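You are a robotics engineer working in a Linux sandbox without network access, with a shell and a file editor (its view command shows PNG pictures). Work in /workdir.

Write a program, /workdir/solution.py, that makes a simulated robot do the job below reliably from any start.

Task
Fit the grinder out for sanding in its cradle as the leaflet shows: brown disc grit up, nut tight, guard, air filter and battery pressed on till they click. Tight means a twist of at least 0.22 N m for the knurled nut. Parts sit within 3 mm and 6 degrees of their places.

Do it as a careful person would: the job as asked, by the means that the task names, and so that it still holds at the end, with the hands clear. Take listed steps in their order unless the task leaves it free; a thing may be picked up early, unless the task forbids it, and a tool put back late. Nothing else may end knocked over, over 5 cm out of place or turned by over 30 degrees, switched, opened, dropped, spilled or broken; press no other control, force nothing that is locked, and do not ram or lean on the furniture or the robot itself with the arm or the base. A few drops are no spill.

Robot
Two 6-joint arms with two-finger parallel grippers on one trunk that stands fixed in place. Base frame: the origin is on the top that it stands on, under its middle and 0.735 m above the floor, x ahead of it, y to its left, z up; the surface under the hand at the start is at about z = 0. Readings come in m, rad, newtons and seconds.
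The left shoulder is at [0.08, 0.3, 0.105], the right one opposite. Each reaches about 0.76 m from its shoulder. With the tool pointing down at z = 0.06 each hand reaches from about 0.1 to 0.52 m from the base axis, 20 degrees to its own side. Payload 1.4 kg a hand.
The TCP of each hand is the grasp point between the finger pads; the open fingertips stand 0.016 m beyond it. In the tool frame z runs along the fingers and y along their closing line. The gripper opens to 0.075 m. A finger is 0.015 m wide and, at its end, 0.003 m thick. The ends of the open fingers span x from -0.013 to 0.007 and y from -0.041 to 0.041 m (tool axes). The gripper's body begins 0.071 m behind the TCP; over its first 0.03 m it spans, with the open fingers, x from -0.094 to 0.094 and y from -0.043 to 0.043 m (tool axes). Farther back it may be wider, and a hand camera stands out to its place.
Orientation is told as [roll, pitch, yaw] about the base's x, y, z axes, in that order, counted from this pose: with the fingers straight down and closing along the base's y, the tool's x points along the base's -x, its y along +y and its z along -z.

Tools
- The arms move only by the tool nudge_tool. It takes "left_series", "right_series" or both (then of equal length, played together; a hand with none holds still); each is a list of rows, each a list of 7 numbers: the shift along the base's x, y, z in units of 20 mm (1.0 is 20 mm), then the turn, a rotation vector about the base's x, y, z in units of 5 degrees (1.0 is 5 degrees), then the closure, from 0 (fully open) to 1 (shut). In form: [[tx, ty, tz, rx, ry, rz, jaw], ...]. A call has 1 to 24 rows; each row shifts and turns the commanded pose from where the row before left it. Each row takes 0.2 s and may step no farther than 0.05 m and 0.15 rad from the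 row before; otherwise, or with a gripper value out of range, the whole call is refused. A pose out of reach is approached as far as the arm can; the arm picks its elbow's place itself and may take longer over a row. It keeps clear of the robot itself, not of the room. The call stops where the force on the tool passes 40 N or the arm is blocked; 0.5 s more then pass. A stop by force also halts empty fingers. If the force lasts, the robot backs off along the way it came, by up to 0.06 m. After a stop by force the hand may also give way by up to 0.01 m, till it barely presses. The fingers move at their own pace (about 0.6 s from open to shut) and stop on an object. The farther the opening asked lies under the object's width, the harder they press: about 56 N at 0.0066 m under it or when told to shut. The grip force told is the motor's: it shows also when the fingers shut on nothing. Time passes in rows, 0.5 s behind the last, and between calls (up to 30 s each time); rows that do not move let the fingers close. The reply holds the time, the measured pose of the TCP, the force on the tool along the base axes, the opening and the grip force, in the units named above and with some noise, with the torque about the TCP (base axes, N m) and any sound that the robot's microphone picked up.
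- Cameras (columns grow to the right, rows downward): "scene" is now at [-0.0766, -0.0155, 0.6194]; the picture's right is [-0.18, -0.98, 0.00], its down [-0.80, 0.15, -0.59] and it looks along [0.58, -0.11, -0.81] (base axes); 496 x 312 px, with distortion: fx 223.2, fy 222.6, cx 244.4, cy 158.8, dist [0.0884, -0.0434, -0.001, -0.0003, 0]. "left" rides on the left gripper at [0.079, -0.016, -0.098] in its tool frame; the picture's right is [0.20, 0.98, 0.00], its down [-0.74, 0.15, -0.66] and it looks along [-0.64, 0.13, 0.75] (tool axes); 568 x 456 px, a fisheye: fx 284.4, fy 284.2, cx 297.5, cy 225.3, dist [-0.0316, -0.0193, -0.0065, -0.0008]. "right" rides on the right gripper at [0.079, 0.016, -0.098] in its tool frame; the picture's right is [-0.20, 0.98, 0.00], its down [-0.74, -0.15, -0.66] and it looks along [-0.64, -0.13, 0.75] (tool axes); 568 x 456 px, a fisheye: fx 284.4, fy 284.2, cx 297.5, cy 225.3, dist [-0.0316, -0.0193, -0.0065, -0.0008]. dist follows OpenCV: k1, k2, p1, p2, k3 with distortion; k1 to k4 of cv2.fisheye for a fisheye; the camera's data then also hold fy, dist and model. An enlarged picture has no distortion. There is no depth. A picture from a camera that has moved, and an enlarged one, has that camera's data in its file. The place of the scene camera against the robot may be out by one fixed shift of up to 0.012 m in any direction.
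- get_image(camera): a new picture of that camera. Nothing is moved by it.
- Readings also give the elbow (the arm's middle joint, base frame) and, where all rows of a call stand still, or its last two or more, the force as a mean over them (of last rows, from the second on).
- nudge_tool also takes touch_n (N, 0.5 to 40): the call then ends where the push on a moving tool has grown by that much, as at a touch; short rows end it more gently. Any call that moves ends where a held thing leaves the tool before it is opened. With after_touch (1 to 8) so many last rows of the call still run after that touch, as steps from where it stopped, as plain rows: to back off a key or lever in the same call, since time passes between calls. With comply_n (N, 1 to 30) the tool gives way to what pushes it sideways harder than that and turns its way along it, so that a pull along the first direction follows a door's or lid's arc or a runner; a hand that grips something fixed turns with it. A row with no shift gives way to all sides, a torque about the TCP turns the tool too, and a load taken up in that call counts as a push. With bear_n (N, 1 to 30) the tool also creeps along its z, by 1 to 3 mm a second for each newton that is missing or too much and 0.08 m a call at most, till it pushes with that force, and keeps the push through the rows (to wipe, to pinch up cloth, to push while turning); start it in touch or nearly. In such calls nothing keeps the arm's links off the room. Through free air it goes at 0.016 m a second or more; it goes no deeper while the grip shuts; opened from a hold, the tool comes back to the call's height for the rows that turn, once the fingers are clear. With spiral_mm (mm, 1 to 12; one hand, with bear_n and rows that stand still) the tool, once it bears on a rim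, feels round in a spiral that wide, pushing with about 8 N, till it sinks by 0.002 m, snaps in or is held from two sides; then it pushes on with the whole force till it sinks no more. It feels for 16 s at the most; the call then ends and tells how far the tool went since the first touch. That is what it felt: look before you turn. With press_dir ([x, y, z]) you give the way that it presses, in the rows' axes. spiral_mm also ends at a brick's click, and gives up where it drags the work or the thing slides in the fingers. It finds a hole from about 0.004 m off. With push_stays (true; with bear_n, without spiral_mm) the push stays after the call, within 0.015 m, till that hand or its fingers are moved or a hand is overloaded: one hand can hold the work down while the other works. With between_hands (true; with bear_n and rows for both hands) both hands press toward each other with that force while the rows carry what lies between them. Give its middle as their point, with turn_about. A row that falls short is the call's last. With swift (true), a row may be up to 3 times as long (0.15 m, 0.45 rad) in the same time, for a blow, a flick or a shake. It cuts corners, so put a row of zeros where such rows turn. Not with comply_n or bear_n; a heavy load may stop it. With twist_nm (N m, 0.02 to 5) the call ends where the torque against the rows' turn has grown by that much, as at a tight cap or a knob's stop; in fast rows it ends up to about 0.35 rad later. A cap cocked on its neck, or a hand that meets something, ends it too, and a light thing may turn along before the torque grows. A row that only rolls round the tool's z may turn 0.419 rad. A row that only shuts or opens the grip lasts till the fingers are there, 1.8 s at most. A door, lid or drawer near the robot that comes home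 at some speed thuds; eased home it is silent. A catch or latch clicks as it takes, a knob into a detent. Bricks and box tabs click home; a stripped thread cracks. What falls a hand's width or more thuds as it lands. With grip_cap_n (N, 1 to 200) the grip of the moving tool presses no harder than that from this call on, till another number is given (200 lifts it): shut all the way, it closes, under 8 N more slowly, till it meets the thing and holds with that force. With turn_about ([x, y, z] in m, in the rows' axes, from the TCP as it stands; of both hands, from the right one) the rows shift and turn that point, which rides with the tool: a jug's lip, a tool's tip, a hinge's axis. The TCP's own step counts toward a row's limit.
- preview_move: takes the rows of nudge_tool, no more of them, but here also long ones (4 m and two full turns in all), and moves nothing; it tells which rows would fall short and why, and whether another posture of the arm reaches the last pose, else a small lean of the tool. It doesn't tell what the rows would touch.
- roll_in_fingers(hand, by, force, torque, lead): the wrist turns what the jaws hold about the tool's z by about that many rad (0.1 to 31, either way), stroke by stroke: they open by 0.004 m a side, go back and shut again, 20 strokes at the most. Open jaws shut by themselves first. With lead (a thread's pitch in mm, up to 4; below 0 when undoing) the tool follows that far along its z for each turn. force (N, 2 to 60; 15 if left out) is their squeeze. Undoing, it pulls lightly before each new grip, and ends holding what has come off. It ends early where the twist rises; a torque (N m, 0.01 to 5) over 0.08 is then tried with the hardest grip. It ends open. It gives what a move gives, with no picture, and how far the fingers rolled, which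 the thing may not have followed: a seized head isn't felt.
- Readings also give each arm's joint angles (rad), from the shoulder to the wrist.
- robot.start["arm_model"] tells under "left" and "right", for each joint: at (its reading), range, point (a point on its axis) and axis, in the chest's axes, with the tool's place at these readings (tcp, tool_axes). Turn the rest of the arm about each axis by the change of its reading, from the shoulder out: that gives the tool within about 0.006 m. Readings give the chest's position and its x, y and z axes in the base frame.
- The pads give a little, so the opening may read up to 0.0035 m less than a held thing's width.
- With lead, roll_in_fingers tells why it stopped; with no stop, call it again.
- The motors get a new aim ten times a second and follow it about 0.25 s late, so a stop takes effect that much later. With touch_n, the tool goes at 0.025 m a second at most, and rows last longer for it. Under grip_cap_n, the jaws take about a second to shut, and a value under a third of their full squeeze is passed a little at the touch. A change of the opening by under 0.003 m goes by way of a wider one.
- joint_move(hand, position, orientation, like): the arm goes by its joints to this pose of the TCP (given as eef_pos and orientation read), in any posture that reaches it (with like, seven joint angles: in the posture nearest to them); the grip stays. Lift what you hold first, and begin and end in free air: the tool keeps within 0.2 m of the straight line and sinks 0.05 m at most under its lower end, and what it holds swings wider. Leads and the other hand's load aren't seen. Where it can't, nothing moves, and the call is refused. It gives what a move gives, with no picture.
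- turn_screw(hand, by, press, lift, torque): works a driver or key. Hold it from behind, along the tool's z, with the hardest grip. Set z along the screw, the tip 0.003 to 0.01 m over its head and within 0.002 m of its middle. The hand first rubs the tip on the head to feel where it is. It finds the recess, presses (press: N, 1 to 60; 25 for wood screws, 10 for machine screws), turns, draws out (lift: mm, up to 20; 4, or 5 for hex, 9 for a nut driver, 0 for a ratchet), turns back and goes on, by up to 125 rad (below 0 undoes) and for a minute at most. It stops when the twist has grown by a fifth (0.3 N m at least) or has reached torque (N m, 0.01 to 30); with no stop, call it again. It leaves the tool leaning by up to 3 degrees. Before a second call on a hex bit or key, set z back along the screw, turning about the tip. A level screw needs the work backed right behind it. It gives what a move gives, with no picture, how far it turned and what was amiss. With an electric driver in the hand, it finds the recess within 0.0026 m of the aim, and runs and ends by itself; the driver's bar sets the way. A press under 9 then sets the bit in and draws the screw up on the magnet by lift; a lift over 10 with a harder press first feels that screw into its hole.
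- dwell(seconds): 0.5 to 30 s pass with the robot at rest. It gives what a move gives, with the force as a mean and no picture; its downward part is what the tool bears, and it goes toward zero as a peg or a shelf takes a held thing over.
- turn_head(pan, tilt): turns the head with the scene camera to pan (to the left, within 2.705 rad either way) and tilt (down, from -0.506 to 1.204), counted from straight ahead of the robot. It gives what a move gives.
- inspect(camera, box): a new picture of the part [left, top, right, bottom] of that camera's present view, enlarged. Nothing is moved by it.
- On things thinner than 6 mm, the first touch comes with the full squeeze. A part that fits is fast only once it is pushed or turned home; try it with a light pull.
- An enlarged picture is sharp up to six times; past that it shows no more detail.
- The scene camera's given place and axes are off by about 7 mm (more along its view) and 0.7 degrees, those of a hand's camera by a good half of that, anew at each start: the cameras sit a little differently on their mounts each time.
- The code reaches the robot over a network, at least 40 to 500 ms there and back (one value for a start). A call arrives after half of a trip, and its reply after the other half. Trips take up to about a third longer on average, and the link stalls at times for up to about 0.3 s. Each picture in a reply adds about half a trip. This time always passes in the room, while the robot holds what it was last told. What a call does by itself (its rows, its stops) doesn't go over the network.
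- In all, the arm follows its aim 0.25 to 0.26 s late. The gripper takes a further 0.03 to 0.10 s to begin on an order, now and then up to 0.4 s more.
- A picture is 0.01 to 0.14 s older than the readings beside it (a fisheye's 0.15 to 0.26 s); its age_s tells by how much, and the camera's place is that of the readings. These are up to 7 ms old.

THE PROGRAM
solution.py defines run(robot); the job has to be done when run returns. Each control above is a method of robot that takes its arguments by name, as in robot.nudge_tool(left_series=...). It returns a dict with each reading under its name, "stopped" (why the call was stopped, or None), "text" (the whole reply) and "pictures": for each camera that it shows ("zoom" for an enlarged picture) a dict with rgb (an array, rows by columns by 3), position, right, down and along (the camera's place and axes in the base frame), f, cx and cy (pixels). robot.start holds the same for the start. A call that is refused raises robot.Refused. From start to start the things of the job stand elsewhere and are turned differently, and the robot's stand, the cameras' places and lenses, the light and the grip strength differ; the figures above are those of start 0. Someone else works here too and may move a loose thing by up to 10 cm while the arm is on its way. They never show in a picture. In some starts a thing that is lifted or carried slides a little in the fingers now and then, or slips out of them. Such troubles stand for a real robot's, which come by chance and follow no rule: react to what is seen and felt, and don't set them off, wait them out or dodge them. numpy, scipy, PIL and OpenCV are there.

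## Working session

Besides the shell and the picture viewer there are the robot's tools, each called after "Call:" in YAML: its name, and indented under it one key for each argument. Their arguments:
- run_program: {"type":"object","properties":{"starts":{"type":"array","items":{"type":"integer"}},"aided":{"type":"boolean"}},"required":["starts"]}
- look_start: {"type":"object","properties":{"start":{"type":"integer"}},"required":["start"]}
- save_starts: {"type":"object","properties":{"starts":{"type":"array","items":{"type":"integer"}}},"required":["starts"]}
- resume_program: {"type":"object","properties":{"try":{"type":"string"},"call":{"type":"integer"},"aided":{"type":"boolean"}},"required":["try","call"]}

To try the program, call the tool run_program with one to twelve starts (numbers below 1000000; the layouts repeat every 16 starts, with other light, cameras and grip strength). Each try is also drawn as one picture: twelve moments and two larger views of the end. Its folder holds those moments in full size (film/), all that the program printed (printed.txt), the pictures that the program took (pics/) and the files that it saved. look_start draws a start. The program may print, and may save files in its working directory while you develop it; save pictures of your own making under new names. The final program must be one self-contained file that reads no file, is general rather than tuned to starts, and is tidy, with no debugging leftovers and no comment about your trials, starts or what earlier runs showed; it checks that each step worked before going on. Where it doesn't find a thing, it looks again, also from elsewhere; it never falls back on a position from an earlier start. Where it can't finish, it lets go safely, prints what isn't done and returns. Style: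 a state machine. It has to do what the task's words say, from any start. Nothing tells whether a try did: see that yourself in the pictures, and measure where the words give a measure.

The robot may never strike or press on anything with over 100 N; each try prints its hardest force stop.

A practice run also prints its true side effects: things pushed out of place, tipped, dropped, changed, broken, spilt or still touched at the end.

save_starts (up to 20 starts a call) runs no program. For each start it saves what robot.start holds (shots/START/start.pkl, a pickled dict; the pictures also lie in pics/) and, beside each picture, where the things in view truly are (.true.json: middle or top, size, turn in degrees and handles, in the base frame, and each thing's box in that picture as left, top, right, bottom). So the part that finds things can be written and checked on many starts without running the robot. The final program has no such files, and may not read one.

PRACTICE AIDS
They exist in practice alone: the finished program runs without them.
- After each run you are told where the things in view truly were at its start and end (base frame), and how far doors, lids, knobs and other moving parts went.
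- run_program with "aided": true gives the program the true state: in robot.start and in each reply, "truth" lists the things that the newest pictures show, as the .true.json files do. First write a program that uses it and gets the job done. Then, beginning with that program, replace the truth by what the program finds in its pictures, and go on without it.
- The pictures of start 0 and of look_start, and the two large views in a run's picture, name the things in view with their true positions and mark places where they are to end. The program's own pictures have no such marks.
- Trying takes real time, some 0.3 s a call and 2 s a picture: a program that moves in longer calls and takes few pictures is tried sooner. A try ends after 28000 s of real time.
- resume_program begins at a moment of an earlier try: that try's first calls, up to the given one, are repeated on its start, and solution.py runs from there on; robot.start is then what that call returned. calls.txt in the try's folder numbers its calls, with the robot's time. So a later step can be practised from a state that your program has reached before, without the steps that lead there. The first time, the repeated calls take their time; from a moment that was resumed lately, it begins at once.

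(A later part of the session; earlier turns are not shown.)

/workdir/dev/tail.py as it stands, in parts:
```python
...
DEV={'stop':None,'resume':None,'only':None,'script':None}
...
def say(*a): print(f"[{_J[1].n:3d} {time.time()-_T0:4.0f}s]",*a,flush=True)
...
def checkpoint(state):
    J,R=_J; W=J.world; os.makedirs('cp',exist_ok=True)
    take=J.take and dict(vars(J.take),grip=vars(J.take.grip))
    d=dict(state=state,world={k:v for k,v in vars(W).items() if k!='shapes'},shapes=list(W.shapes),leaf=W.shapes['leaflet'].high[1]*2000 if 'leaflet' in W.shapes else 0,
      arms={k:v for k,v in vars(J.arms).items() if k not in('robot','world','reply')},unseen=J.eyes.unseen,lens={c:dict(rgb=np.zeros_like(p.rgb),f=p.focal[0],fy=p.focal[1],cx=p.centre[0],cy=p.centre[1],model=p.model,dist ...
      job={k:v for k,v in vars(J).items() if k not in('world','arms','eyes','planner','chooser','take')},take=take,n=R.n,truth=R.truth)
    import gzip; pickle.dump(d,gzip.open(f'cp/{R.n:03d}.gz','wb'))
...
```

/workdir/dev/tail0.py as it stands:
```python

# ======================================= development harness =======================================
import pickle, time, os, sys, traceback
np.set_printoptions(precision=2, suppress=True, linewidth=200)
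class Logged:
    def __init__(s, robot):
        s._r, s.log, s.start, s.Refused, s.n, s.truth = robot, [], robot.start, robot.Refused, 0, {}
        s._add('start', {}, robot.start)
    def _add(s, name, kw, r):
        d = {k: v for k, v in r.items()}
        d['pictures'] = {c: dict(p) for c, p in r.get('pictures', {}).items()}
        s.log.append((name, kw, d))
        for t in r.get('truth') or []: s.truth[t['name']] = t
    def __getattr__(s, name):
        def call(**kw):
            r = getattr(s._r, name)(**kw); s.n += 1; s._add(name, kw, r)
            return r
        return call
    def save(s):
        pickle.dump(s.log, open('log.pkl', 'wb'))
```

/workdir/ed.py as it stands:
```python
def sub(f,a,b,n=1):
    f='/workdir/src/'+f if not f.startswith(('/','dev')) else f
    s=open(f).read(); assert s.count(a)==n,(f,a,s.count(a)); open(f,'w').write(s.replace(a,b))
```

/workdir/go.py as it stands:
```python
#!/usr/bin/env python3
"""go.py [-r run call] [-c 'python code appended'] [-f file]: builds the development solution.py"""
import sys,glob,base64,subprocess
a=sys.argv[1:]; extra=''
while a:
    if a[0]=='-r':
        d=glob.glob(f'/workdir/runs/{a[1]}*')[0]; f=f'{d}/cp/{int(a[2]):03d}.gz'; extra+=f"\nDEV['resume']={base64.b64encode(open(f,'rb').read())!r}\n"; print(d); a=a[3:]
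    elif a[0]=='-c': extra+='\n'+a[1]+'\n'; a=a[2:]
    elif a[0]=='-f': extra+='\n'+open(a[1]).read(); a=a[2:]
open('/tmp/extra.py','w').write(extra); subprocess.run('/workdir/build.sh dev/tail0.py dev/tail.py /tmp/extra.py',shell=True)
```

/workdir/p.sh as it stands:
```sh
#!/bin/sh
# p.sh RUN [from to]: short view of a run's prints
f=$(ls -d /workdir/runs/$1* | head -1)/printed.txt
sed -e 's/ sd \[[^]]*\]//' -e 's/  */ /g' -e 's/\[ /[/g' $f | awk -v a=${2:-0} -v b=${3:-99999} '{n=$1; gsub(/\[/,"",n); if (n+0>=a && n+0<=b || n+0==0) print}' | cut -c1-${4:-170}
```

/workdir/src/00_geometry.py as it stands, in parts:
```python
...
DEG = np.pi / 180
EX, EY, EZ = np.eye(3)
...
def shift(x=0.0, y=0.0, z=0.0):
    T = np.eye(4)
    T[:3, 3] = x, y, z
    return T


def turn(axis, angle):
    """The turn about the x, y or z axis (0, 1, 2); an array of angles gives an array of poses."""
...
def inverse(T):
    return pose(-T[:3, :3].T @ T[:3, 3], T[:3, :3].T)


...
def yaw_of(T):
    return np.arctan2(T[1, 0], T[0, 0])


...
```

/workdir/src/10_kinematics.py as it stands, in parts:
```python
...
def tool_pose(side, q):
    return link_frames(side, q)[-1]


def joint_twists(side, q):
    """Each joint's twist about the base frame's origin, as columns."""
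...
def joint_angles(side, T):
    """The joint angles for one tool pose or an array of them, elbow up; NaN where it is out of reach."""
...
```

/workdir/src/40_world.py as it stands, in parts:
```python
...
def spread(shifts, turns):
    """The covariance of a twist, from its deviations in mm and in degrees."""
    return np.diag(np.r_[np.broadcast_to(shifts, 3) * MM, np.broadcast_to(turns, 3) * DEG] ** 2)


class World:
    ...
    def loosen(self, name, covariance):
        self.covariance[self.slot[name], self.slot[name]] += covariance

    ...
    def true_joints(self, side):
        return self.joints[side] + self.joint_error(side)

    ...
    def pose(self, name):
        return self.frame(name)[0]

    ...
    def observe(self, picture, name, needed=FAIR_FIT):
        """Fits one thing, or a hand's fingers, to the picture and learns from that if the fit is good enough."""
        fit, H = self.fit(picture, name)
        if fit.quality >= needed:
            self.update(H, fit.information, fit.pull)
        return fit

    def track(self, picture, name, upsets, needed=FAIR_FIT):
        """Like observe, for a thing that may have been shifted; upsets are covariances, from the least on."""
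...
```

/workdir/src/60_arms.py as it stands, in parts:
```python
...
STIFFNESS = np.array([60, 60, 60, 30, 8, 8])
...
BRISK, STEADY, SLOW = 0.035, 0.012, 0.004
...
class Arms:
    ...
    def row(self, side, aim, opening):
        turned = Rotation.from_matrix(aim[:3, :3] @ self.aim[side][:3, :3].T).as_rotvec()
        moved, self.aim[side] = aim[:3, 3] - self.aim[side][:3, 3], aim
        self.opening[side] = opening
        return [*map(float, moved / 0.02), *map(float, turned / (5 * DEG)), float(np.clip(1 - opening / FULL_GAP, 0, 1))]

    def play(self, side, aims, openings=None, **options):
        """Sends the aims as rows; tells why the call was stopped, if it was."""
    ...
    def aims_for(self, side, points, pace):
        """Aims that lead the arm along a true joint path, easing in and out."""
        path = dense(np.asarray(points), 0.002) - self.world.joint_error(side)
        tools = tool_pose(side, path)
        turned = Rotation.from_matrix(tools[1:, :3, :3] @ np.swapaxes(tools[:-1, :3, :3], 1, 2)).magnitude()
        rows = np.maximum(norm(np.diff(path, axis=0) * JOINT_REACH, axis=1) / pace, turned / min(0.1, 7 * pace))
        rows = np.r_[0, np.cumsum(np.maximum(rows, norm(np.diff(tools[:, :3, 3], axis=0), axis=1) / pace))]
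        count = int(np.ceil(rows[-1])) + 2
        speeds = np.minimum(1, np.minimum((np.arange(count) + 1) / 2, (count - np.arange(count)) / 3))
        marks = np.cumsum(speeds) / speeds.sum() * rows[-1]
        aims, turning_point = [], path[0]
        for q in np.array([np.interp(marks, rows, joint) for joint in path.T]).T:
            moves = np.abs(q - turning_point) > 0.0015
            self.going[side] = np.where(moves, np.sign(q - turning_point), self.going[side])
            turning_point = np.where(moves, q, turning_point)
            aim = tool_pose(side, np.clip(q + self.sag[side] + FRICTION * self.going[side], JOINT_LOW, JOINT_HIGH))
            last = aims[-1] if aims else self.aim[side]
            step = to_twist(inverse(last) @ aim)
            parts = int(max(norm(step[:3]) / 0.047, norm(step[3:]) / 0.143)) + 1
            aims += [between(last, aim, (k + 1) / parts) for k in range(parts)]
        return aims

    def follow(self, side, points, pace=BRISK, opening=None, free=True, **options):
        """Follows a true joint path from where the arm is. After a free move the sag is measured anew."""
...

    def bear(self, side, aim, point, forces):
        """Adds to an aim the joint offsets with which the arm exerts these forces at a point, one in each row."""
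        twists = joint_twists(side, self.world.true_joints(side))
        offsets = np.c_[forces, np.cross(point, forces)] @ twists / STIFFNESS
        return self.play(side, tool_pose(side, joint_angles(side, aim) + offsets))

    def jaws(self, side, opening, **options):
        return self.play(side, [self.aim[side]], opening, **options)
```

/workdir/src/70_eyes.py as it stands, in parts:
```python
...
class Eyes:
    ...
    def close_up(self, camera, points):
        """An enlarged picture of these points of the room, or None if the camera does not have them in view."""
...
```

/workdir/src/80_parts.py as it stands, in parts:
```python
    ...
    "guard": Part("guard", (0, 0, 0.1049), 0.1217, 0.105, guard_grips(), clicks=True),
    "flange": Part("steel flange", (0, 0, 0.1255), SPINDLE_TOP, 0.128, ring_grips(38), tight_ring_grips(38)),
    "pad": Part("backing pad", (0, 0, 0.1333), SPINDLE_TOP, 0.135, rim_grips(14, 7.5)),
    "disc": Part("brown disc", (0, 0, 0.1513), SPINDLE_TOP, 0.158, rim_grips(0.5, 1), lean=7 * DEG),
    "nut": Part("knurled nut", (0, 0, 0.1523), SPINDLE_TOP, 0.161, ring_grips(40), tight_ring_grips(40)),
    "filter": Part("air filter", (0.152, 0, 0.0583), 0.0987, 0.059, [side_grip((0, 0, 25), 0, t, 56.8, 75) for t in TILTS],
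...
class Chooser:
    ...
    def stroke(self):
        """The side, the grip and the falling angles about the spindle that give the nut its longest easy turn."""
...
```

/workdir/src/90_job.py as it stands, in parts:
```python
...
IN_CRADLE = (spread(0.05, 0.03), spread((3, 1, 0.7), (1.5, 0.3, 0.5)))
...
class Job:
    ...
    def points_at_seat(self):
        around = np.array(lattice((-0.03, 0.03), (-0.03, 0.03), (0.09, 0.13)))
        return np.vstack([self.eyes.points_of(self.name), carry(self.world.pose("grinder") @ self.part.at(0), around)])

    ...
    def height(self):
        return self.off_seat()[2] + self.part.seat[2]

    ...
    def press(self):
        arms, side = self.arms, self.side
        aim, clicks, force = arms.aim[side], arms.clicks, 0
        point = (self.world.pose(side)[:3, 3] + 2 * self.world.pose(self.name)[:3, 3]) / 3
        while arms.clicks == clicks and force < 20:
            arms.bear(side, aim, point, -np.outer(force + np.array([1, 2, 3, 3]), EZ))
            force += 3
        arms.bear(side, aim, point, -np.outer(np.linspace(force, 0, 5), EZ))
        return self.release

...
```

```bash
cd /workdir
cat > /tmp/s.py <<'EOF'
def script(J,state):
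    A,W=J.arms,J.world; R=J.eyes.robot
    def look():
        p=J.eyes.close_up('scene',J.points_at_seat()); W.track(p,'grinder',IN_CRADLE); W.observe(p,'disc'); W.loosen('nut',spread((.3,.3,1.5),1)); W.observe(p,'nut')
    side,grip,an=J.chooser.stroke()
    def Q(h,angles): return joint_angles(side,W.pose('grinder')@shift(z=h)@turn(2,np.asarray(angles))@grip.tool)
    def st(m):
        T=inverse(W.pose('grinder'))@W.pose(side)@inverse(grip.tool); t=R.truth['knurled nut']
        say(m,'hand',T[:3,3]*1000,f'yaw {yaw_of(T)/DEG:.1f} gap {W.gap[side]*1000:.1f} nut',t['centre'][2]*1000,t['yaw'],'disc',R.truth['brown sanding disc']['yaw'],A.reply[side+'_wrist_torque'][2],A.reply[side+'_gripper_force'])
    h=J.height()
    for k in range(13):
        aims=[A.aim[side]]*4+A.aims_for(side,[W.true_joints(side),*Q(h,an)],0.045)
        A.play(side,aims,0.0,grip_cap_n=12); st(f'cw {len(aims)}'); h=max(h-0.00065,0.153)
        tq=A.reply[side+'_wrist_torque'][2]
        A.jaws(side,0.056); 
        A.follow(side,np.vstack([Q(h+0.002,an[::-1][:-3]),Q(h,an[:1])]),0.045); st('back')
        if k%4==3: look(); say(J.height(),h); checkpoint('verify')
        if tq>0.25: break
    look(); say(J.height()); checkpoint('verify')
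DEV['script']=script
EOF
python3 - <<'EOF'
from ed import sub
sub('60_arms.py','turned / min(0.1, 7 * pace))','turned / min(3 * pace + 0.005, 0.135))')
EOF
./go.py -r 019 188 -f /tmp/s.py
```

```text
/workdir/runs/019_start2
```

Call:
resume_program:
  try: "019_start2"
  call: 188
  aided: true

```text
start 2: the program ran to its end; ended at 636 s after 43 calls; force stops 0; side effects: ag disc is still touched; picture: runs/020_start2/film.png
truly, at the start (base frame, m): steel flange middle [0.266, -0.083, 0.004], turned -161.0 degrees; red backing pad middle [0.28, 0.24, 0.069], turned -90.0 degrees; brown sanding disc middle [0.42, 0.24, 0.061], turned -90.0 degrees; black guard middle [0.259, -0.251, 0.027], turned -76.0 degrees; knurled nut middle [0.465, 0.019, 0.007], turned 35.0 degrees; orange air filter middle [0.257, 0.081, 0.022], turned 110.0 degrees; battery pack middle [0.512, -0.233, 0.05], turned 68.0 degrees; blue sanding disc middle [0.36, 0.37, 0.061], turned -90.0 degrees; cordless grinder middle [0.411, -0.006, 0.096], turned -90.0 degrees; torch middle [0.67, 0.44, 0.022], turned -102.0 degrees; lid middle [0.67, -0.47, 0.153], turned -80.0 degrees; penetrating oil can middle [0.67, -0.47, 0.081], turned -80.0 degrees; leaflet middle [0.636, 0.059, 0.133], turned -85.0 degrees
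truly, at the end (base frame, m): red backing pad middle [0.361, 0.091, 0.143], turned -31.0 degrees; brown sanding disc middle [0.361, 0.091, 0.153], turned -89.0 degrees; black guard middle [0.36, 0.079, 0.132], turned -90.0 degrees; knurled nut middle [0.36, 0.091, 0.16], turned 131.0 degrees; orange air filter middle [0.257, 0.081, 0.022], turned 110.0 degrees; battery pack middle [0.512, -0.233, 0.05], turned 68.0 degrees; cordless grinder middle [0.411, -0.006, 0.096], turned -90.0 degrees; leaflet middle [0.636, 0.059, 0.133], turned -85.0 degrees; blue sanding disc middle [0.36, 0.37, 0.061], turned -90.0 degrees; lid middle [0.67, -0.47, 0.153], turned -80.0 degrees
 -0.68   0.86 155.58] yaw -3.8 gap 38.4 nut 164.0 -109.0 disc -134.0 0.11 15.9
[207  289s] back hand [  1.05   0.58 155.1 ] yaw 114.7 gap 56.5 nut 164.0 -110.0 disc -113.0 -0.11 0.1
[208  309s] cw 22 hand [ -0.31   0.61 154.48] yaw -3.2 gap 38.6 nut 163.0 132.0 disc 151.0 0.08 15.1
[210  319s] back hand [  0.42   0.38 154.79] yaw 115.2 gap 56.4 nut 163.0 131.0 disc -161.0 -0.06 0.0
[211  338s] cw 22 hand [ -0.48   1.1  154.48] yaw -3.5 gap 38.7 nut 163.0 12.0 disc 144.0 0.12 15.9
[213  362s] back hand [  0.65  -0.01 154.66] yaw 114.7 gap 56.8 nut 163.0 11.0 disc -149.0 -0.06 0.1
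[214  364s]     track scene grinder q0.83 n76 d [-0.07 -0.03 -0.02] [ 0.01 -0.01  0.02]
[214  364s]     observe scene disc q0.71 n43 d [-0.04 -0.16 -0.06] [ 0.07 -0.03  0.02]
[214  364s]     observe scene nut q0.79 n124 d [-0.13  0.22 -1.98] [-0.06  0.24 -0.13]
[214  365s] 0.15470924934705527 0.15345412923639717
[215  401s] cw 22 hand [ -1.1    1.21 154.62] yaw -3.0 gap 38.3 nut 162.0 -108.0 disc 128.0 0.15 14.9
[217  421s] back hand [  0.64   0.71 154.55] yaw 115.0 gap 56.5 nut 162.0 -109.0 disc -126.0 -0.07 0.0
[218  452s] cw 22 hand [  0.48   0.73 154.23] yaw -3.0 gap 38.8 nut 162.0 132.0 disc 155.0 0.12 13.3
[220  473s] back hand [  2.02  -1.54 154.75] yaw 114.9 gap 56.5 nut 162.0 131.0 disc -93.0 -0.09 0.1
[221  494s] cw 22 hand [ -1.81   0.96 154.32] yaw -3.1 gap 38.6 nut 161.0 12.0 disc 154.0 0.14 14.6
[223  520s] back hand [  0.27  -1.72 154.41] yaw 114.7 gap 56.0 nut 161.0 11.0 disc -91.0 -0.09 0.1
[224  556s] cw 22 hand [ -0.36   1.37 154.12] yaw -3.1 gap 38.4 nut 161.0 -108.0 disc 155.0 0.11 13.8
[226  583s] back hand [ -0.19  -0.49 154.3 ] yaw 115.1 gap 56.4 nut 161.0 -108.0 disc -90.0 -0.08 0.4
[227  586s]     track scene grinder q0.79 n78 d [-0.07  0.05 -0.  ] [-0.01 -0.03  0.05]
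[227  586s]     observe scene disc q0.74 n43 d [0.01 0.16 0.05] [-0.07 -0.   -0.03]
[227  586s]     observe scene nut q0.79 n126 d [-0.01  0.19 -1.99] [ 0.14 -0.02 -0.15]
[227  586s] 0.15263557099243155 0.153
[228  615s] cw 22 hand [  0.36   1.77 154.19] yaw -3.1 gap 38.4 nut 161.0 132.0 disc 156.0 0.14 12.3
[230  634s] back hand [ -0.75  -0.73 154.23] yaw 115.1 gap 56.4 nut 160.0 131.0 disc -89.0 -0.1 0.0
[231  636s]     track scene grinder q0.80 n75 d [-0.04  0.06 -0.02] [ 0.01 -0.01  0.03]
[231  637s]     observe scene disc q0.78 n42 d [0.11 0.14 0.02] [-0.06  0.03 -0.02]
[231  637s]     observe scene nut q0.77 n129 d [-0.07  0.28 -0.81] [ 0.1   0.09 -0.07]
[231  637s] 0.15178577536838675
```

```bash
cd /workdir; ./p.sh 020 0 999 200 | grep -v 'grinder q\|disc q\|nut q' | head -16
```

```text
[189 154s] cw 22 hand [-0.49 1.31 158.26] yaw -3.9 gap 38.8 nut 167.0 131.0 disc -149.0 0.1 11.0
[191 159s] back hand [0.46 1.39 157. ] yaw 115.0 gap 55.7 nut 166.0 131.0 disc -148.0 -0.07 0.1
[192 168s] cw 22 hand [-0.81 0.98 156.76] yaw -4.2 gap 38.4 nut 166.0 11.0 disc -148.0 0.09 11.2
[194 172s] back hand [-0.53 -0.38 158.01] yaw 114.9 gap 56.6 nut 166.0 10.0 disc -147.0 -0.08 0.0
[195 187s] cw 22 hand [-1.93 0.7 157.94] yaw -3.2 gap 38.6 nut 165.0 -109.0 disc -147.0 0.1 15.1
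[197 196s] back hand [0.94 -0.42 157.12] yaw 114.8 gap 56.6 nut 165.0 -109.0 disc -146.0 -0.02 0.0
[198 216s] cw 22 hand [-1.66 0.76 156.65] yaw -3.3 gap 38.3 nut 165.0 132.0 disc -146.0 0.06 15.4
[200 226s] back hand [-1.09 0.11 156.29] yaw 115.0 gap 56.6 nut 165.0 131.0 disc -141.0 -0.03 0.0
[201 228s] 0.15658986902771144 0.15605412923639722
[202 248s] cw 22 hand [-0.65 0.93 156.18] yaw -3.7 gap 38.5 nut 164.0 11.0 disc -141.0 0.11 15.4
[204 260s] back hand [-0.41 -0.6 155.33] yaw 115.3 gap 56.7 nut 164.0 11.0 disc -134.0 -0.05 0.0
[205 279s] cw 22 hand [-0.68 0.86 155.58] yaw -3.8 gap 38.4 nut 164.0 -109.0 disc -134.0 0.11 15.9
[207 289s] back hand [1.05 0.58 155.1 ] yaw 114.7 gap 56.5 nut 164.0 -110.0 disc -113.0 -0.11 0.1
[208 309s] cw 22 hand [-0.31 0.61 154.48] yaw -3.2 gap 38.6 nut 163.0 132.0 disc 151.0 0.08 15.1
[210 319s] back hand [0.42 0.38 154.79] yaw 115.2 gap 56.4 nut 163.0 131.0 disc -161.0 -0.06 0.0
[211 338s] cw 22 hand [-0.48 1.1 154.48] yaw -3.5 gap 38.7 nut 163.0 12.0 disc 144.0 0.12 15.9
```

```bash
cd /workdir; python3 - <<'EOF'
from ed import sub
sub('80_parts.py','(0, 0, 0.1255)','(0, 0, 0.1258)')
sub('80_parts.py','(0, 0, 0.1333)','(0, 0, 0.1338)')
sub('80_parts.py','(0, 0, 0.1513)','(0, 0, 0.1519)')
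sub('80_parts.py','(0, 0, 0.1523)','(0, 0, 0.153)')
sub('60_arms.py','''    def bear(self, side, aim, point, forces):
        """Adds to an aim the joint offsets with which the arm exerts these forces at a point, one in each row."""
        twists = joint_twists(side, self.world.true_joints(side))
        offsets = np.c_[forces, np.cross(point, forces)] @ twists / STIFFNESS
        return self.play(side, tool_pose(side, joint_angles(side, aim) + offsets))
''','''    def bear(self, side, aim, wrench, shares):
        """Adds to an aim the joint offsets with which the arm exerts a wrench (about the origin), a share in each row."""
        offsets = wrench @ joint_twists(side, self.world.true_joints(side)) / STIFFNESS
        return self.play(side, tool_pose(side, joint_angles(side, aim) + np.outer(shares, offsets)))
''')
sub('90_job.py','''        while arms.clicks == clicks and force < 20:
            arms.bear(side, aim, point, -np.outer(force + np.array([1, 2, 3, 3]), EZ))
            force += 3
        arms.bear(side, aim, point, -np.outer(np.linspace(force, 0, 5), EZ))
''','''        push = -np.r_[EZ, np.cross(point, EZ)]
        while arms.clicks == clicks and force < 20:
            arms.bear(side, aim, push, force + np.array([1, 2, 3, 3]))
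            force += 3
        arms.bear(side, aim, push, np.linspace(force, 0, 5))
''')
EOF
cat > /tmp/s.py <<'EOF'
def script(J,state):
    A,W=J.arms,J.world; R=J.eyes.robot
    side,grip,an=J.chooser.stroke()
    def Q(h,angles): return joint_angles(side,W.pose('grinder')@shift(z=h)@turn(2,np.asarray(angles))@grip.tool)
    def st(m):
        T=inverse(W.pose('grinder'))@W.pose(side)@inverse(grip.tool); t=R.truth['knurled nut']
        lag=Rotation.from_matrix(tool_pose(side,W.joints[side])[:3,:3]@A.aim[side][:3,:3].T).as_rotvec()[2]
        say(m,'hand',T[:3,3]*1000,f'yaw {yaw_of(T)/DEG:.1f} lag {lag/DEG:.1f} gap {W.gap[side]*1000:.1f} nut',t['centre'][2]*1000,t['yaw'],'disc',R.truth['brown sanding disc']['yaw'],'G',R.truth['cordless grinder']['yaw'],A.reply[side+'_wrist_torque'][2],A.reply[side+'_gripper_force'])
    h=0.157
    A.follow(side,Q(h+0.003,an[:1]),SLOW); A.follow(side,Q(h,an[:1]),SLOW)
    for k in range(3):
        A.jaws(side,0.0,grip_cap_n=12)
        for part in np.array_split(an,4):
            A.follow(side,Q(h,part),0.045,free=False); st('cw')
        tq=A.reply[side+'_wrist_torque'][2]
        A.jaws(side,0.056); 
        A.follow(side,np.vstack([Q(h+0.002,an[::-1][:-3]),Q(h,an[:1])]),0.045); st('back')
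        if tq>0.22: break
    checkpoint('verify')
    A.jaws(side,0.0,grip_cap_n=200); st('shut')
    for k in range(1,12):
        A.follow(side,Q(h,an[k:k+1]),0.045,free=False); st('tight')
DEV['script']=script
EOF
./go.py -r 020 231 -f /tmp/s.py
```

```text
/workdir/runs/020_start2
```

Call:
resume_program:
  try: "020_start2"
  call: 231
  aided: true

```text
start 2: the program ran to its end; ended at 676 s after 21 calls; force stops 0; side effects: ag nut is still touched; picture: runs/021_start2/film.png
truly, at the start (base frame, m): steel flange middle [0.266, -0.083, 0.004], turned -161.0 degrees; red backing pad middle [0.28, 0.24, 0.069], turned -90.0 degrees; brown sanding disc middle [0.42, 0.24, 0.061], turned -90.0 degrees; black guard middle [0.259, -0.251, 0.027], turned -76.0 degrees; knurled nut middle [0.465, 0.019, 0.007], turned 35.0 degrees; orange air filter middle [0.257, 0.081, 0.022], turned 110.0 degrees; battery pack middle [0.512, -0.233, 0.05], turned 68.0 degrees; blue sanding disc middle [0.36, 0.37, 0.061], turned -90.0 degrees; cordless grinder middle [0.411, -0.006, 0.096], turned -90.0 degrees; torch middle [0.67, 0.44, 0.022], turned -102.0 degrees; lid middle [0.67, -0.47, 0.153], turned -80.0 degrees; penetrating oil can middle [0.67, -0.47, 0.081], turned -80.0 degrees; leaflet middle [0.636, 0.059, 0.133], turned -85.0 degrees
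truly, at the end (base frame, m): red backing pad middle [0.36, 0.091, 0.143], turned -162.0 degrees; brown sanding disc middle [0.36, 0.091, 0.153], turned 137.0 degrees; black guard middle [0.359, 0.08, 0.132], turned -90.0 degrees; knurled nut middle [0.359, 0.091, 0.16], turned -7.0 degrees; orange air filter middle [0.257, 0.081, 0.022], turned 110.0 degrees; battery pack middle [0.512, -0.233, 0.05], turned 68.0 degrees; cordless grinder middle [0.411, -0.004, 0.096], turned -90.0 degrees; leaflet middle [0.636, 0.059, 0.133], turned -85.0 degrees; blue sanding disc middle [0.36, 0.37, 0.061], turned -90.0 degrees; lid middle [0.67, -0.47, 0.153], turned -80.0 degrees
[235  520s] cw hand [ -1.52   3.21 155.44] yaw 87.0 lag 1.0 gap 38.4 nut 160.0 102.0 disc -160.0 G -90.0 0.13 11.9
[236  533s] cw hand [ -0.78   2.82 155.17] yaw 57.0 lag 0.9 gap 38.4 nut 160.0 72.0 disc 174.0 G -90.0 0.1 12.3
[237  546s] cw hand [  0.02   1.83 154.6 ] yaw 26.9 lag 0.8 gap 38.4 nut 160.0 42.0 disc 146.0 G -90.0 0.13 12.4
[238  558s] cw hand [ -0.06   2.09 154.58] yaw -2.5 lag 1.5 gap 38.4 nut 160.0 13.0 disc 137.0 G -90.0 0.33 12.3
[240  575s] back hand [ -3.29   4.68 155.65] yaw 115.4 lag -1.3 gap 56.5 nut 160.0 12.0 disc 137.0 G -90.0 -0.07 0.0
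[241  579s] shut hand [ -2.73   4.83 155.98] yaw 116.3 lag -0.5 gap 37.8 nut 160.0 12.0 disc 137.0 G -90.0 -0.19 55.6
[242  584s] tight hand [ -1.45   4.36 156.5 ] yaw 113.2 lag 3.9 gap 37.9 nut 160.0 10.0 disc 137.0 G -90.0 0.44 56.3
[243  589s] tight hand [ -3.01   5.63 156.5 ] yaw 108.9 lag 3.3 gap 37.9 nut 160.0 5.0 disc 137.0 G -90.0 0.61 55.7
[244  594s] tight hand [ -2.3    5.63 156.53] yaw 105.1 lag 4.6 gap 37.9 nut 160.0 1.0 disc 137.0 G -90.0 0.76 55.6
[245  600s] tight hand [ -2.13   6.13 156.38] yaw 100.8 lag 5.3 gap 38.2 nut 160.0 -2.0 disc 137.0 G -90.0 0.99 56.0
[246  605s] tight hand [ -1.64   6.42 156.27] yaw 96.7 lag 6.2 gap 38.2 nut 160.0 -5.0 disc 137.0 G -90.0 1.18 56.3
[247  611s] tight hand [ -0.89   7.72 156.59] yaw 92.4 lag 6.8 gap 38.3 nut 160.0 -6.0 disc 136.0 G -90.0 1.27 55.8
[248  616s] tight hand [ -0.19   8.98 156.23] yaw 87.6 lag 7.1 gap 38.5 nut 160.0 -8.0 disc 136.0 G -90.0 1.21 55.9
[249  620s] tight hand [  0.72  10.77 156.44] yaw 82.3 lag 6.8 gap 38.3 nut 160.0 -8.0 disc 136.0 G -91.0 0.83 55.6
[250  624s] tight hand [  2.59  13.39 157.01] yaw 74.5 lag 4.0 gap 37.2 nut 160.0 -8.0 disc 136.0 G -91.0 0.55 53.2
[251  627s] tight hand [  3.41  14.07 156.95] yaw 70.6 lag 5.1 gap 37.0 nut 160.0 -8.0 disc 136.0 G -91.0 0.74 51.7
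[252  631s]   PLAY stopped in row 4 (left hand): the held thing left the tool; the commanded pose is now the measured one ['stopped in row 4 (left hand): the held thing left the tool; the commanded pose is now the measured one']
[252  631s] tight hand [ 15.34  21.74 163.55] yaw 61.4 lag -1.1 gap 0.1 nut 160.0 -7.0 disc 137.0 G -90.0 -0.02 41.1
```

```bash
cd /workdir && ls && wc -l src/*.py
```

```text
__pycache__
build.sh
dev
ed.py
go.py
mont.py
p.sh
pics
runs
shots
solution.py
src
start0
   98 src/00_geometry.py
   79 src/10_kinematics.py
  353 src/20_shapes.py
  188 src/30_vision.py
  177 src/40_world.py
  156 src/50_planner.py
  120 src/60_arms.py
  253 src/70_eyes.py
  209 src/80_parts.py
  272 src/90_job.py
 1905 total
```

```bash
cd /workdir && cat src/90_job.py
```

```text
# ---------------------------------------------------------------------------------------------------------------------
# The job
# ---------------------------------------------------------------------------------------------------------------------

AT_REST = (spread((0.1, 0.1, 0.01), (0.01, 0.01, 0.1)), spread((6, 6, 0.1), (0.1, 0.1, 6)))
IN_CRADLE = (spread(0.05, 0.03), spread((3, 1, 0.7), (1.5, 0.3, 0.5)))
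IN_FINGERS = (spread((0.1, 0.03, 0.1), (0.05, 0.2, 0.05)), spread((4, 0.5, 4), (2, 8, 2)))
MOST_SETBACKS = 8


class Job:
    """A state machine: each state is a method that returns the next one."""

    def __init__(self, robot):
        self.world = World()
        self.arms, self.eyes = Arms(robot, self.world), Eyes(robot, self.world)
        self.planner = Planner(self.world)
        self.chooser = Chooser(self.world, self.planner)
        self.to_do = list(PARTS)
        self.side, self.take, self.spin = "left", None, np.eye(4)
        self.shifts = self.setbacks = 0

    def run(self):
        state = self.survey
        while state:
            try:
                state = state()
            except Setback as setback:
                state = self.recover(setback)

    @property
    def name(self):
        return self.to_do[0]

    @property
    def part(self):
        return PARTS[self.name]

    # Means that the states share

    def try_travel(self, side, goal, opening=None):
        """Takes an arm to these joint angles, once the other is out of its way; tells whether there was a clear way."""
        if side != self.side:
            self.park()
            self.side = side
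        way = self.planner.route(side, goal, max(self.world.gap[side], opening or 0))
        if way is not None and self.arms.follow(side, way[1:], opening=opening):
            raise Setback("the arm was stopped on its way")
        return way is not None

    def travel(self, side, goal, opening=None):
        if not self.try_travel(side, goal, opening):
            raise Setback("no clear way was found")

    def park(self):
        if np.abs(self.world.true_joints(self.side) - PARK).max() > 0.15:
            self.travel(self.side, PARK)

    def look_about(self, picture):
        """Learns from all the standing things that a picture shows."""
        for name in ("grinder", "cradle", *KINDS.keys() - {"grinder"}):
            if name in self.world.shapes and not self.world.parent[name]:
                if self.eyes.share_in_view(picture.camera, self.eyes.points_of(name), (name,)) > 0.35:
                    self.world.observe(picture, name, GOOD_FIT)

    def hunt(self, names):
        """Looks at the unseen parts of the table, by the scene camera and then by hand, till these things are found."""
        def missing():
            return [name for name in names if name not in self.world.shapes]

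        picture = self.eyes.scene_survey()
        if picture:
            self.eyes.search(picture, missing())
        for _ in range(6):
            views = self.eyes.viewpoints(self.planner) if missing() else []
            if not views:
                break
            self.travel(*views[0][1:], FULL_GAP)
            picture = self.eyes.whole(self.side)
            self.look_about(picture)
            self.eyes.search(picture, missing())
        return not missing()

    def upsets_in_hand(self):
        rates = adjoint(inverse(self.world.value[self.name]))
        return [rates @ upset @ rates.T for upset in IN_FINGERS]

    def check_hold(self):
        if self.world.gap[self.side] < self.take.grip.width - 0.006:
            raise Setback(f"the {self.part.title} is not in the hand")

    def points_at_seat(self):
        around = np.array(lattice((-0.03, 0.03), (-0.03, 0.03), (0.09, 0.13)))
        return np.vstack([self.eyes.points_of(self.name), carry(self.world.pose("grinder") @ self.part.at(0), around)])

    def look_at_seat(self, *cameras):
        """Measures the held part against the grinder."""
        world = self.world
        self.check_hold()
        for camera in cameras:
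            picture = self.eyes.close_up(camera, self.points_at_seat())
            if picture:
                world.track(picture, "grinder", IN_CRADLE)
                world.track(picture, self.name, self.upsets_in_hand())

    def tool_over_seat(self, height):
        place = self.world.pose("grinder") @ self.part.at(height) @ self.spin @ turn(1, self.part.lean)
        return place @ inverse(self.world.value[self.name])

    def off_seat(self):
        """The part's place against its seat, in the grinder's axes."""
        return self.world.relative(self.name, "grinder")[0][:3, 3] - self.part.seat

    def height(self):
        return self.off_seat()[2] + self.part.seat[2]

    def let_go(self, parent):
        """Opens the hand and draws it back, by the opening and the way that leave the most room."""
        world, side = self.world, self.side
        world.attach(self.name, parent)
        here, obstacles = world.pose(side), self.planner.obstacles()
        ways = [np.array([shift(*unit(share * EZ - here[:3, 2]) * k) @ here for k in (0.008, 0.016, 0.027, 0.04)])
                for share in (0, 0.5, 2, 100)]
        openings = np.minimum(world.gap[side] + np.array([0.005, 0.009, 0.014]), FULL_GAP)
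        way, opening = max(product(ways, openings), key=lambda pair: self.planner.clearance(
            side, joint_angles(side, pair[0]), pair[1], obstacles, close=True).clip(max=AMPLE_CLEARANCE).mean())
        self.arms.jaws(side, opening)
        self.arms.follow(side, joint_angles(side, way), SLOW, free=False)

    # The states

    def survey(self):
        for side in SIDES:
            self.eyes.mount_hand_camera(side, self.arms.reply)
        for side in SIDES:
            self.arms.follow(side, [np.r_[self.world.joints[side][0], PARK[1:]], PARK])
        self.eyes.mount_scene_camera()
        self.hunt(KINDS)
        return self.find

    def find(self):
        for name in ("grinder", self.name):
            if name not in self.world.shapes and not self.hunt([name]):
                self.eyes.unseen = WORK_AREA.copy()
                raise Setback(f"the {name} was not found")
        return self.approach

    def approach(self):
        world, name = self.world, self.name
        for take in self.chooser.best_takes(name, self.shifts < 2 and not KINDS[name].level)[:12]:
            if self.try_travel(take.side, joint_angles(take.side, take.tool(world.pose(name), HOVER)), take.grip.opening):
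                self.take = take
                break
        else:
            raise Setback(f"the {self.part.title} cannot be gripped where it lies")
        picture = self.eyes.whole(self.side)
        self.look_about(picture)
        if world.track(picture, name, AT_REST, GOOD_FIT).quality < GOOD_FIT:
            raise Setback(f"the {self.part.title} is no longer where it was")
        return self.grasp

    def grasp(self):
        world, arms, name, side, take = self.world, self.arms, self.name, self.side, self.take
        arms.glide(side, take.tool(world.pose(name), 0.028))
        if world.track(self.eyes.close_up(side, self.eyes.points_of(name)), name, AT_REST).quality < FAIR_FIT:
            raise Setback(f"the {self.part.title} is no longer where it was")
        way = [take.tool(world.pose(name), back) for back in (0.022, 0.015, 0.008, 0 if KINDS[name].level else -0.003)]
        if arms.follow(side, joint_angles(side, np.array(way)), SLOW, free=False):
            raise Setback("the hand was stopped on its way in")
        if KINDS[name].level:
            arms.jaws(side, 0.0, grip_cap_n=10)
            arms.glide(side, shift(z=0.03) @ world.pose(side), SLOW, free=False)
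        arms.jaws(side, 0.0, grip_cap_n=200)
        self.check_hold()
        held = take.grip.held
        world.put(name, inverse(held), adjoint(held) @ spread((3, 0.7, 3), (1.5, 4, 1.5)) @ adjoint(held).T, side)
        return self.lift

    def lift(self):
        world, side = self.world, self.side
        here = world.pose(side)
        ways = [joint_angles(side, np.array([shift(*way * k) @ here for k in (0.02, 0.035, HOVER)])) for way in (EZ, -here[:3, 2])]
        obstacles, load = self.planner.obstacles(), self.planner.load(side)
        way = max(ways, key=lambda Q: min(0.01, self.planner.clearance(side, Q, world.gap[side], obstacles, load).min()))
        self.arms.follow(side, way, STEADY)
        self.check_hold()
        picture = self.eyes.close_up(side, self.eyes.points_of(self.name))
        if world.track(picture, self.name, self.upsets_in_hand()).quality < FAIR_FIT:
            raise Setback(f"the {self.part.title} is not seen in the hand")
        return self.carry if self.take.direct else self.set_aside

    def set_aside(self):
        world, name, side = self.world, self.name, self.side
        self.shifts += 1
        place = self.chooser.resting_place(name, side, inverse(world.value[name]), world.gap[side])
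        if place is None:
            raise Setback(f"there is no room to put the {self.part.title} down")
        self.travel(side, joint_angles(side, shift(z=0.03) @ place @ inverse(world.value[name])))
        self.check_hold()
        world.track(self.eyes.close_up(side, self.eyes.points_of(name)), name, self.upsets_in_hand())
        self.arms.glide(side, shift(z=-0.002) @ place @ inverse(world.value[name]), SLOW, free=False)
        self.let_go(None)
        world.loosen(name, spread(2, 2))
        world.rest(name, place)
        self.arms.glide(side, shift(z=0.02) @ world.pose(side))
        return self.approach

    def carry(self):
        world, name, side, part = self.world, self.name, self.side, self.part
        eases = self.chooser.seat_ease(name, side, inverse(world.value[name]), world.gap[side])
        if eases.max() <= 0:
            raise Setback(f"the {part.title} cannot be fitted as it is held")
        self.spin = spins_of(name)[np.argmax(eases + 0.1 * (np.roll(eases, 1) + np.roll(eases, -1)))]
        top = max(part.entry, SPINDLE_TOP if name == "guard" else 0)
        self.travel(side, near_as_can(side, self.tool_over_seat(top + 0.025)))
        self.look_at_seat("scene", side)
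        return self.align

    def align(self):
        side, height = self.side, self.part.entry + 0.004
        self.arms.glide(side, self.tool_over_seat(height + 0.009), SLOW)
        self.look_at_seat(side, "scene")
        for _ in range(4):
            self.arms.settle(side, self.tool_over_seat(height))
            if norm(self.off_seat()[:2]) < 0.8 * MM:
                break
        self.look_at_seat(side)
        return self.insert

    def insert(self):
        side, part = self.side, self.part
        self.arms.glide(side, self.tool_over_seat(max(part.release, part.entry - 0.008)), SLOW, free=False)
        self.look_at_seat(side, "scene")
        if self.height() > max(part.release + 0.003, part.entry - 0.004):
            raise Setback(f"the {part.title} does not go on")
        self.arms.glide(side, self.tool_over_seat(part.release), SLOW, free=False)
        self.look_at_seat(side, "scene")
        return self.press if part.clicks else self.release

    def press(self):
        arms, side = self.arms, self.side
        aim, clicks, force = arms.aim[side], arms.clicks, 0
        point = (self.world.pose(side)[:3, 3] + 2 * self.world.pose(self.name)[:3, 3]) / 3
        push = -np.r_[EZ, np.cross(point, EZ)]
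        while arms.clicks == clicks and force < 20:
            arms.bear(side, aim, push, force + np.array([1, 2, 3, 3]))
            force += 3
        arms.bear(side, aim, push, np.linspace(force, 0, 5))
        return self.release

    def release(self):
        self.let_go("grinder")
        return self.verify

    def verify(self):
        world, name = self.world, self.name
        world.put(name, self.part.at(self.part.seat[2]) @ self.spin, spread((1, 1, 3), 2), "grinder")
        self.park()
        picture = self.eyes.close_up("scene", self.points_at_seat())
        world.track(picture, "grinder", IN_CRADLE)
        world.observe(picture, name)
        self.to_do.pop(0)
        self.shifts = 0
        return self.find if self.to_do else None

    def recover(self, setback):
        print(setback)
        return None


def run(robot):
    Job(robot).run()
```

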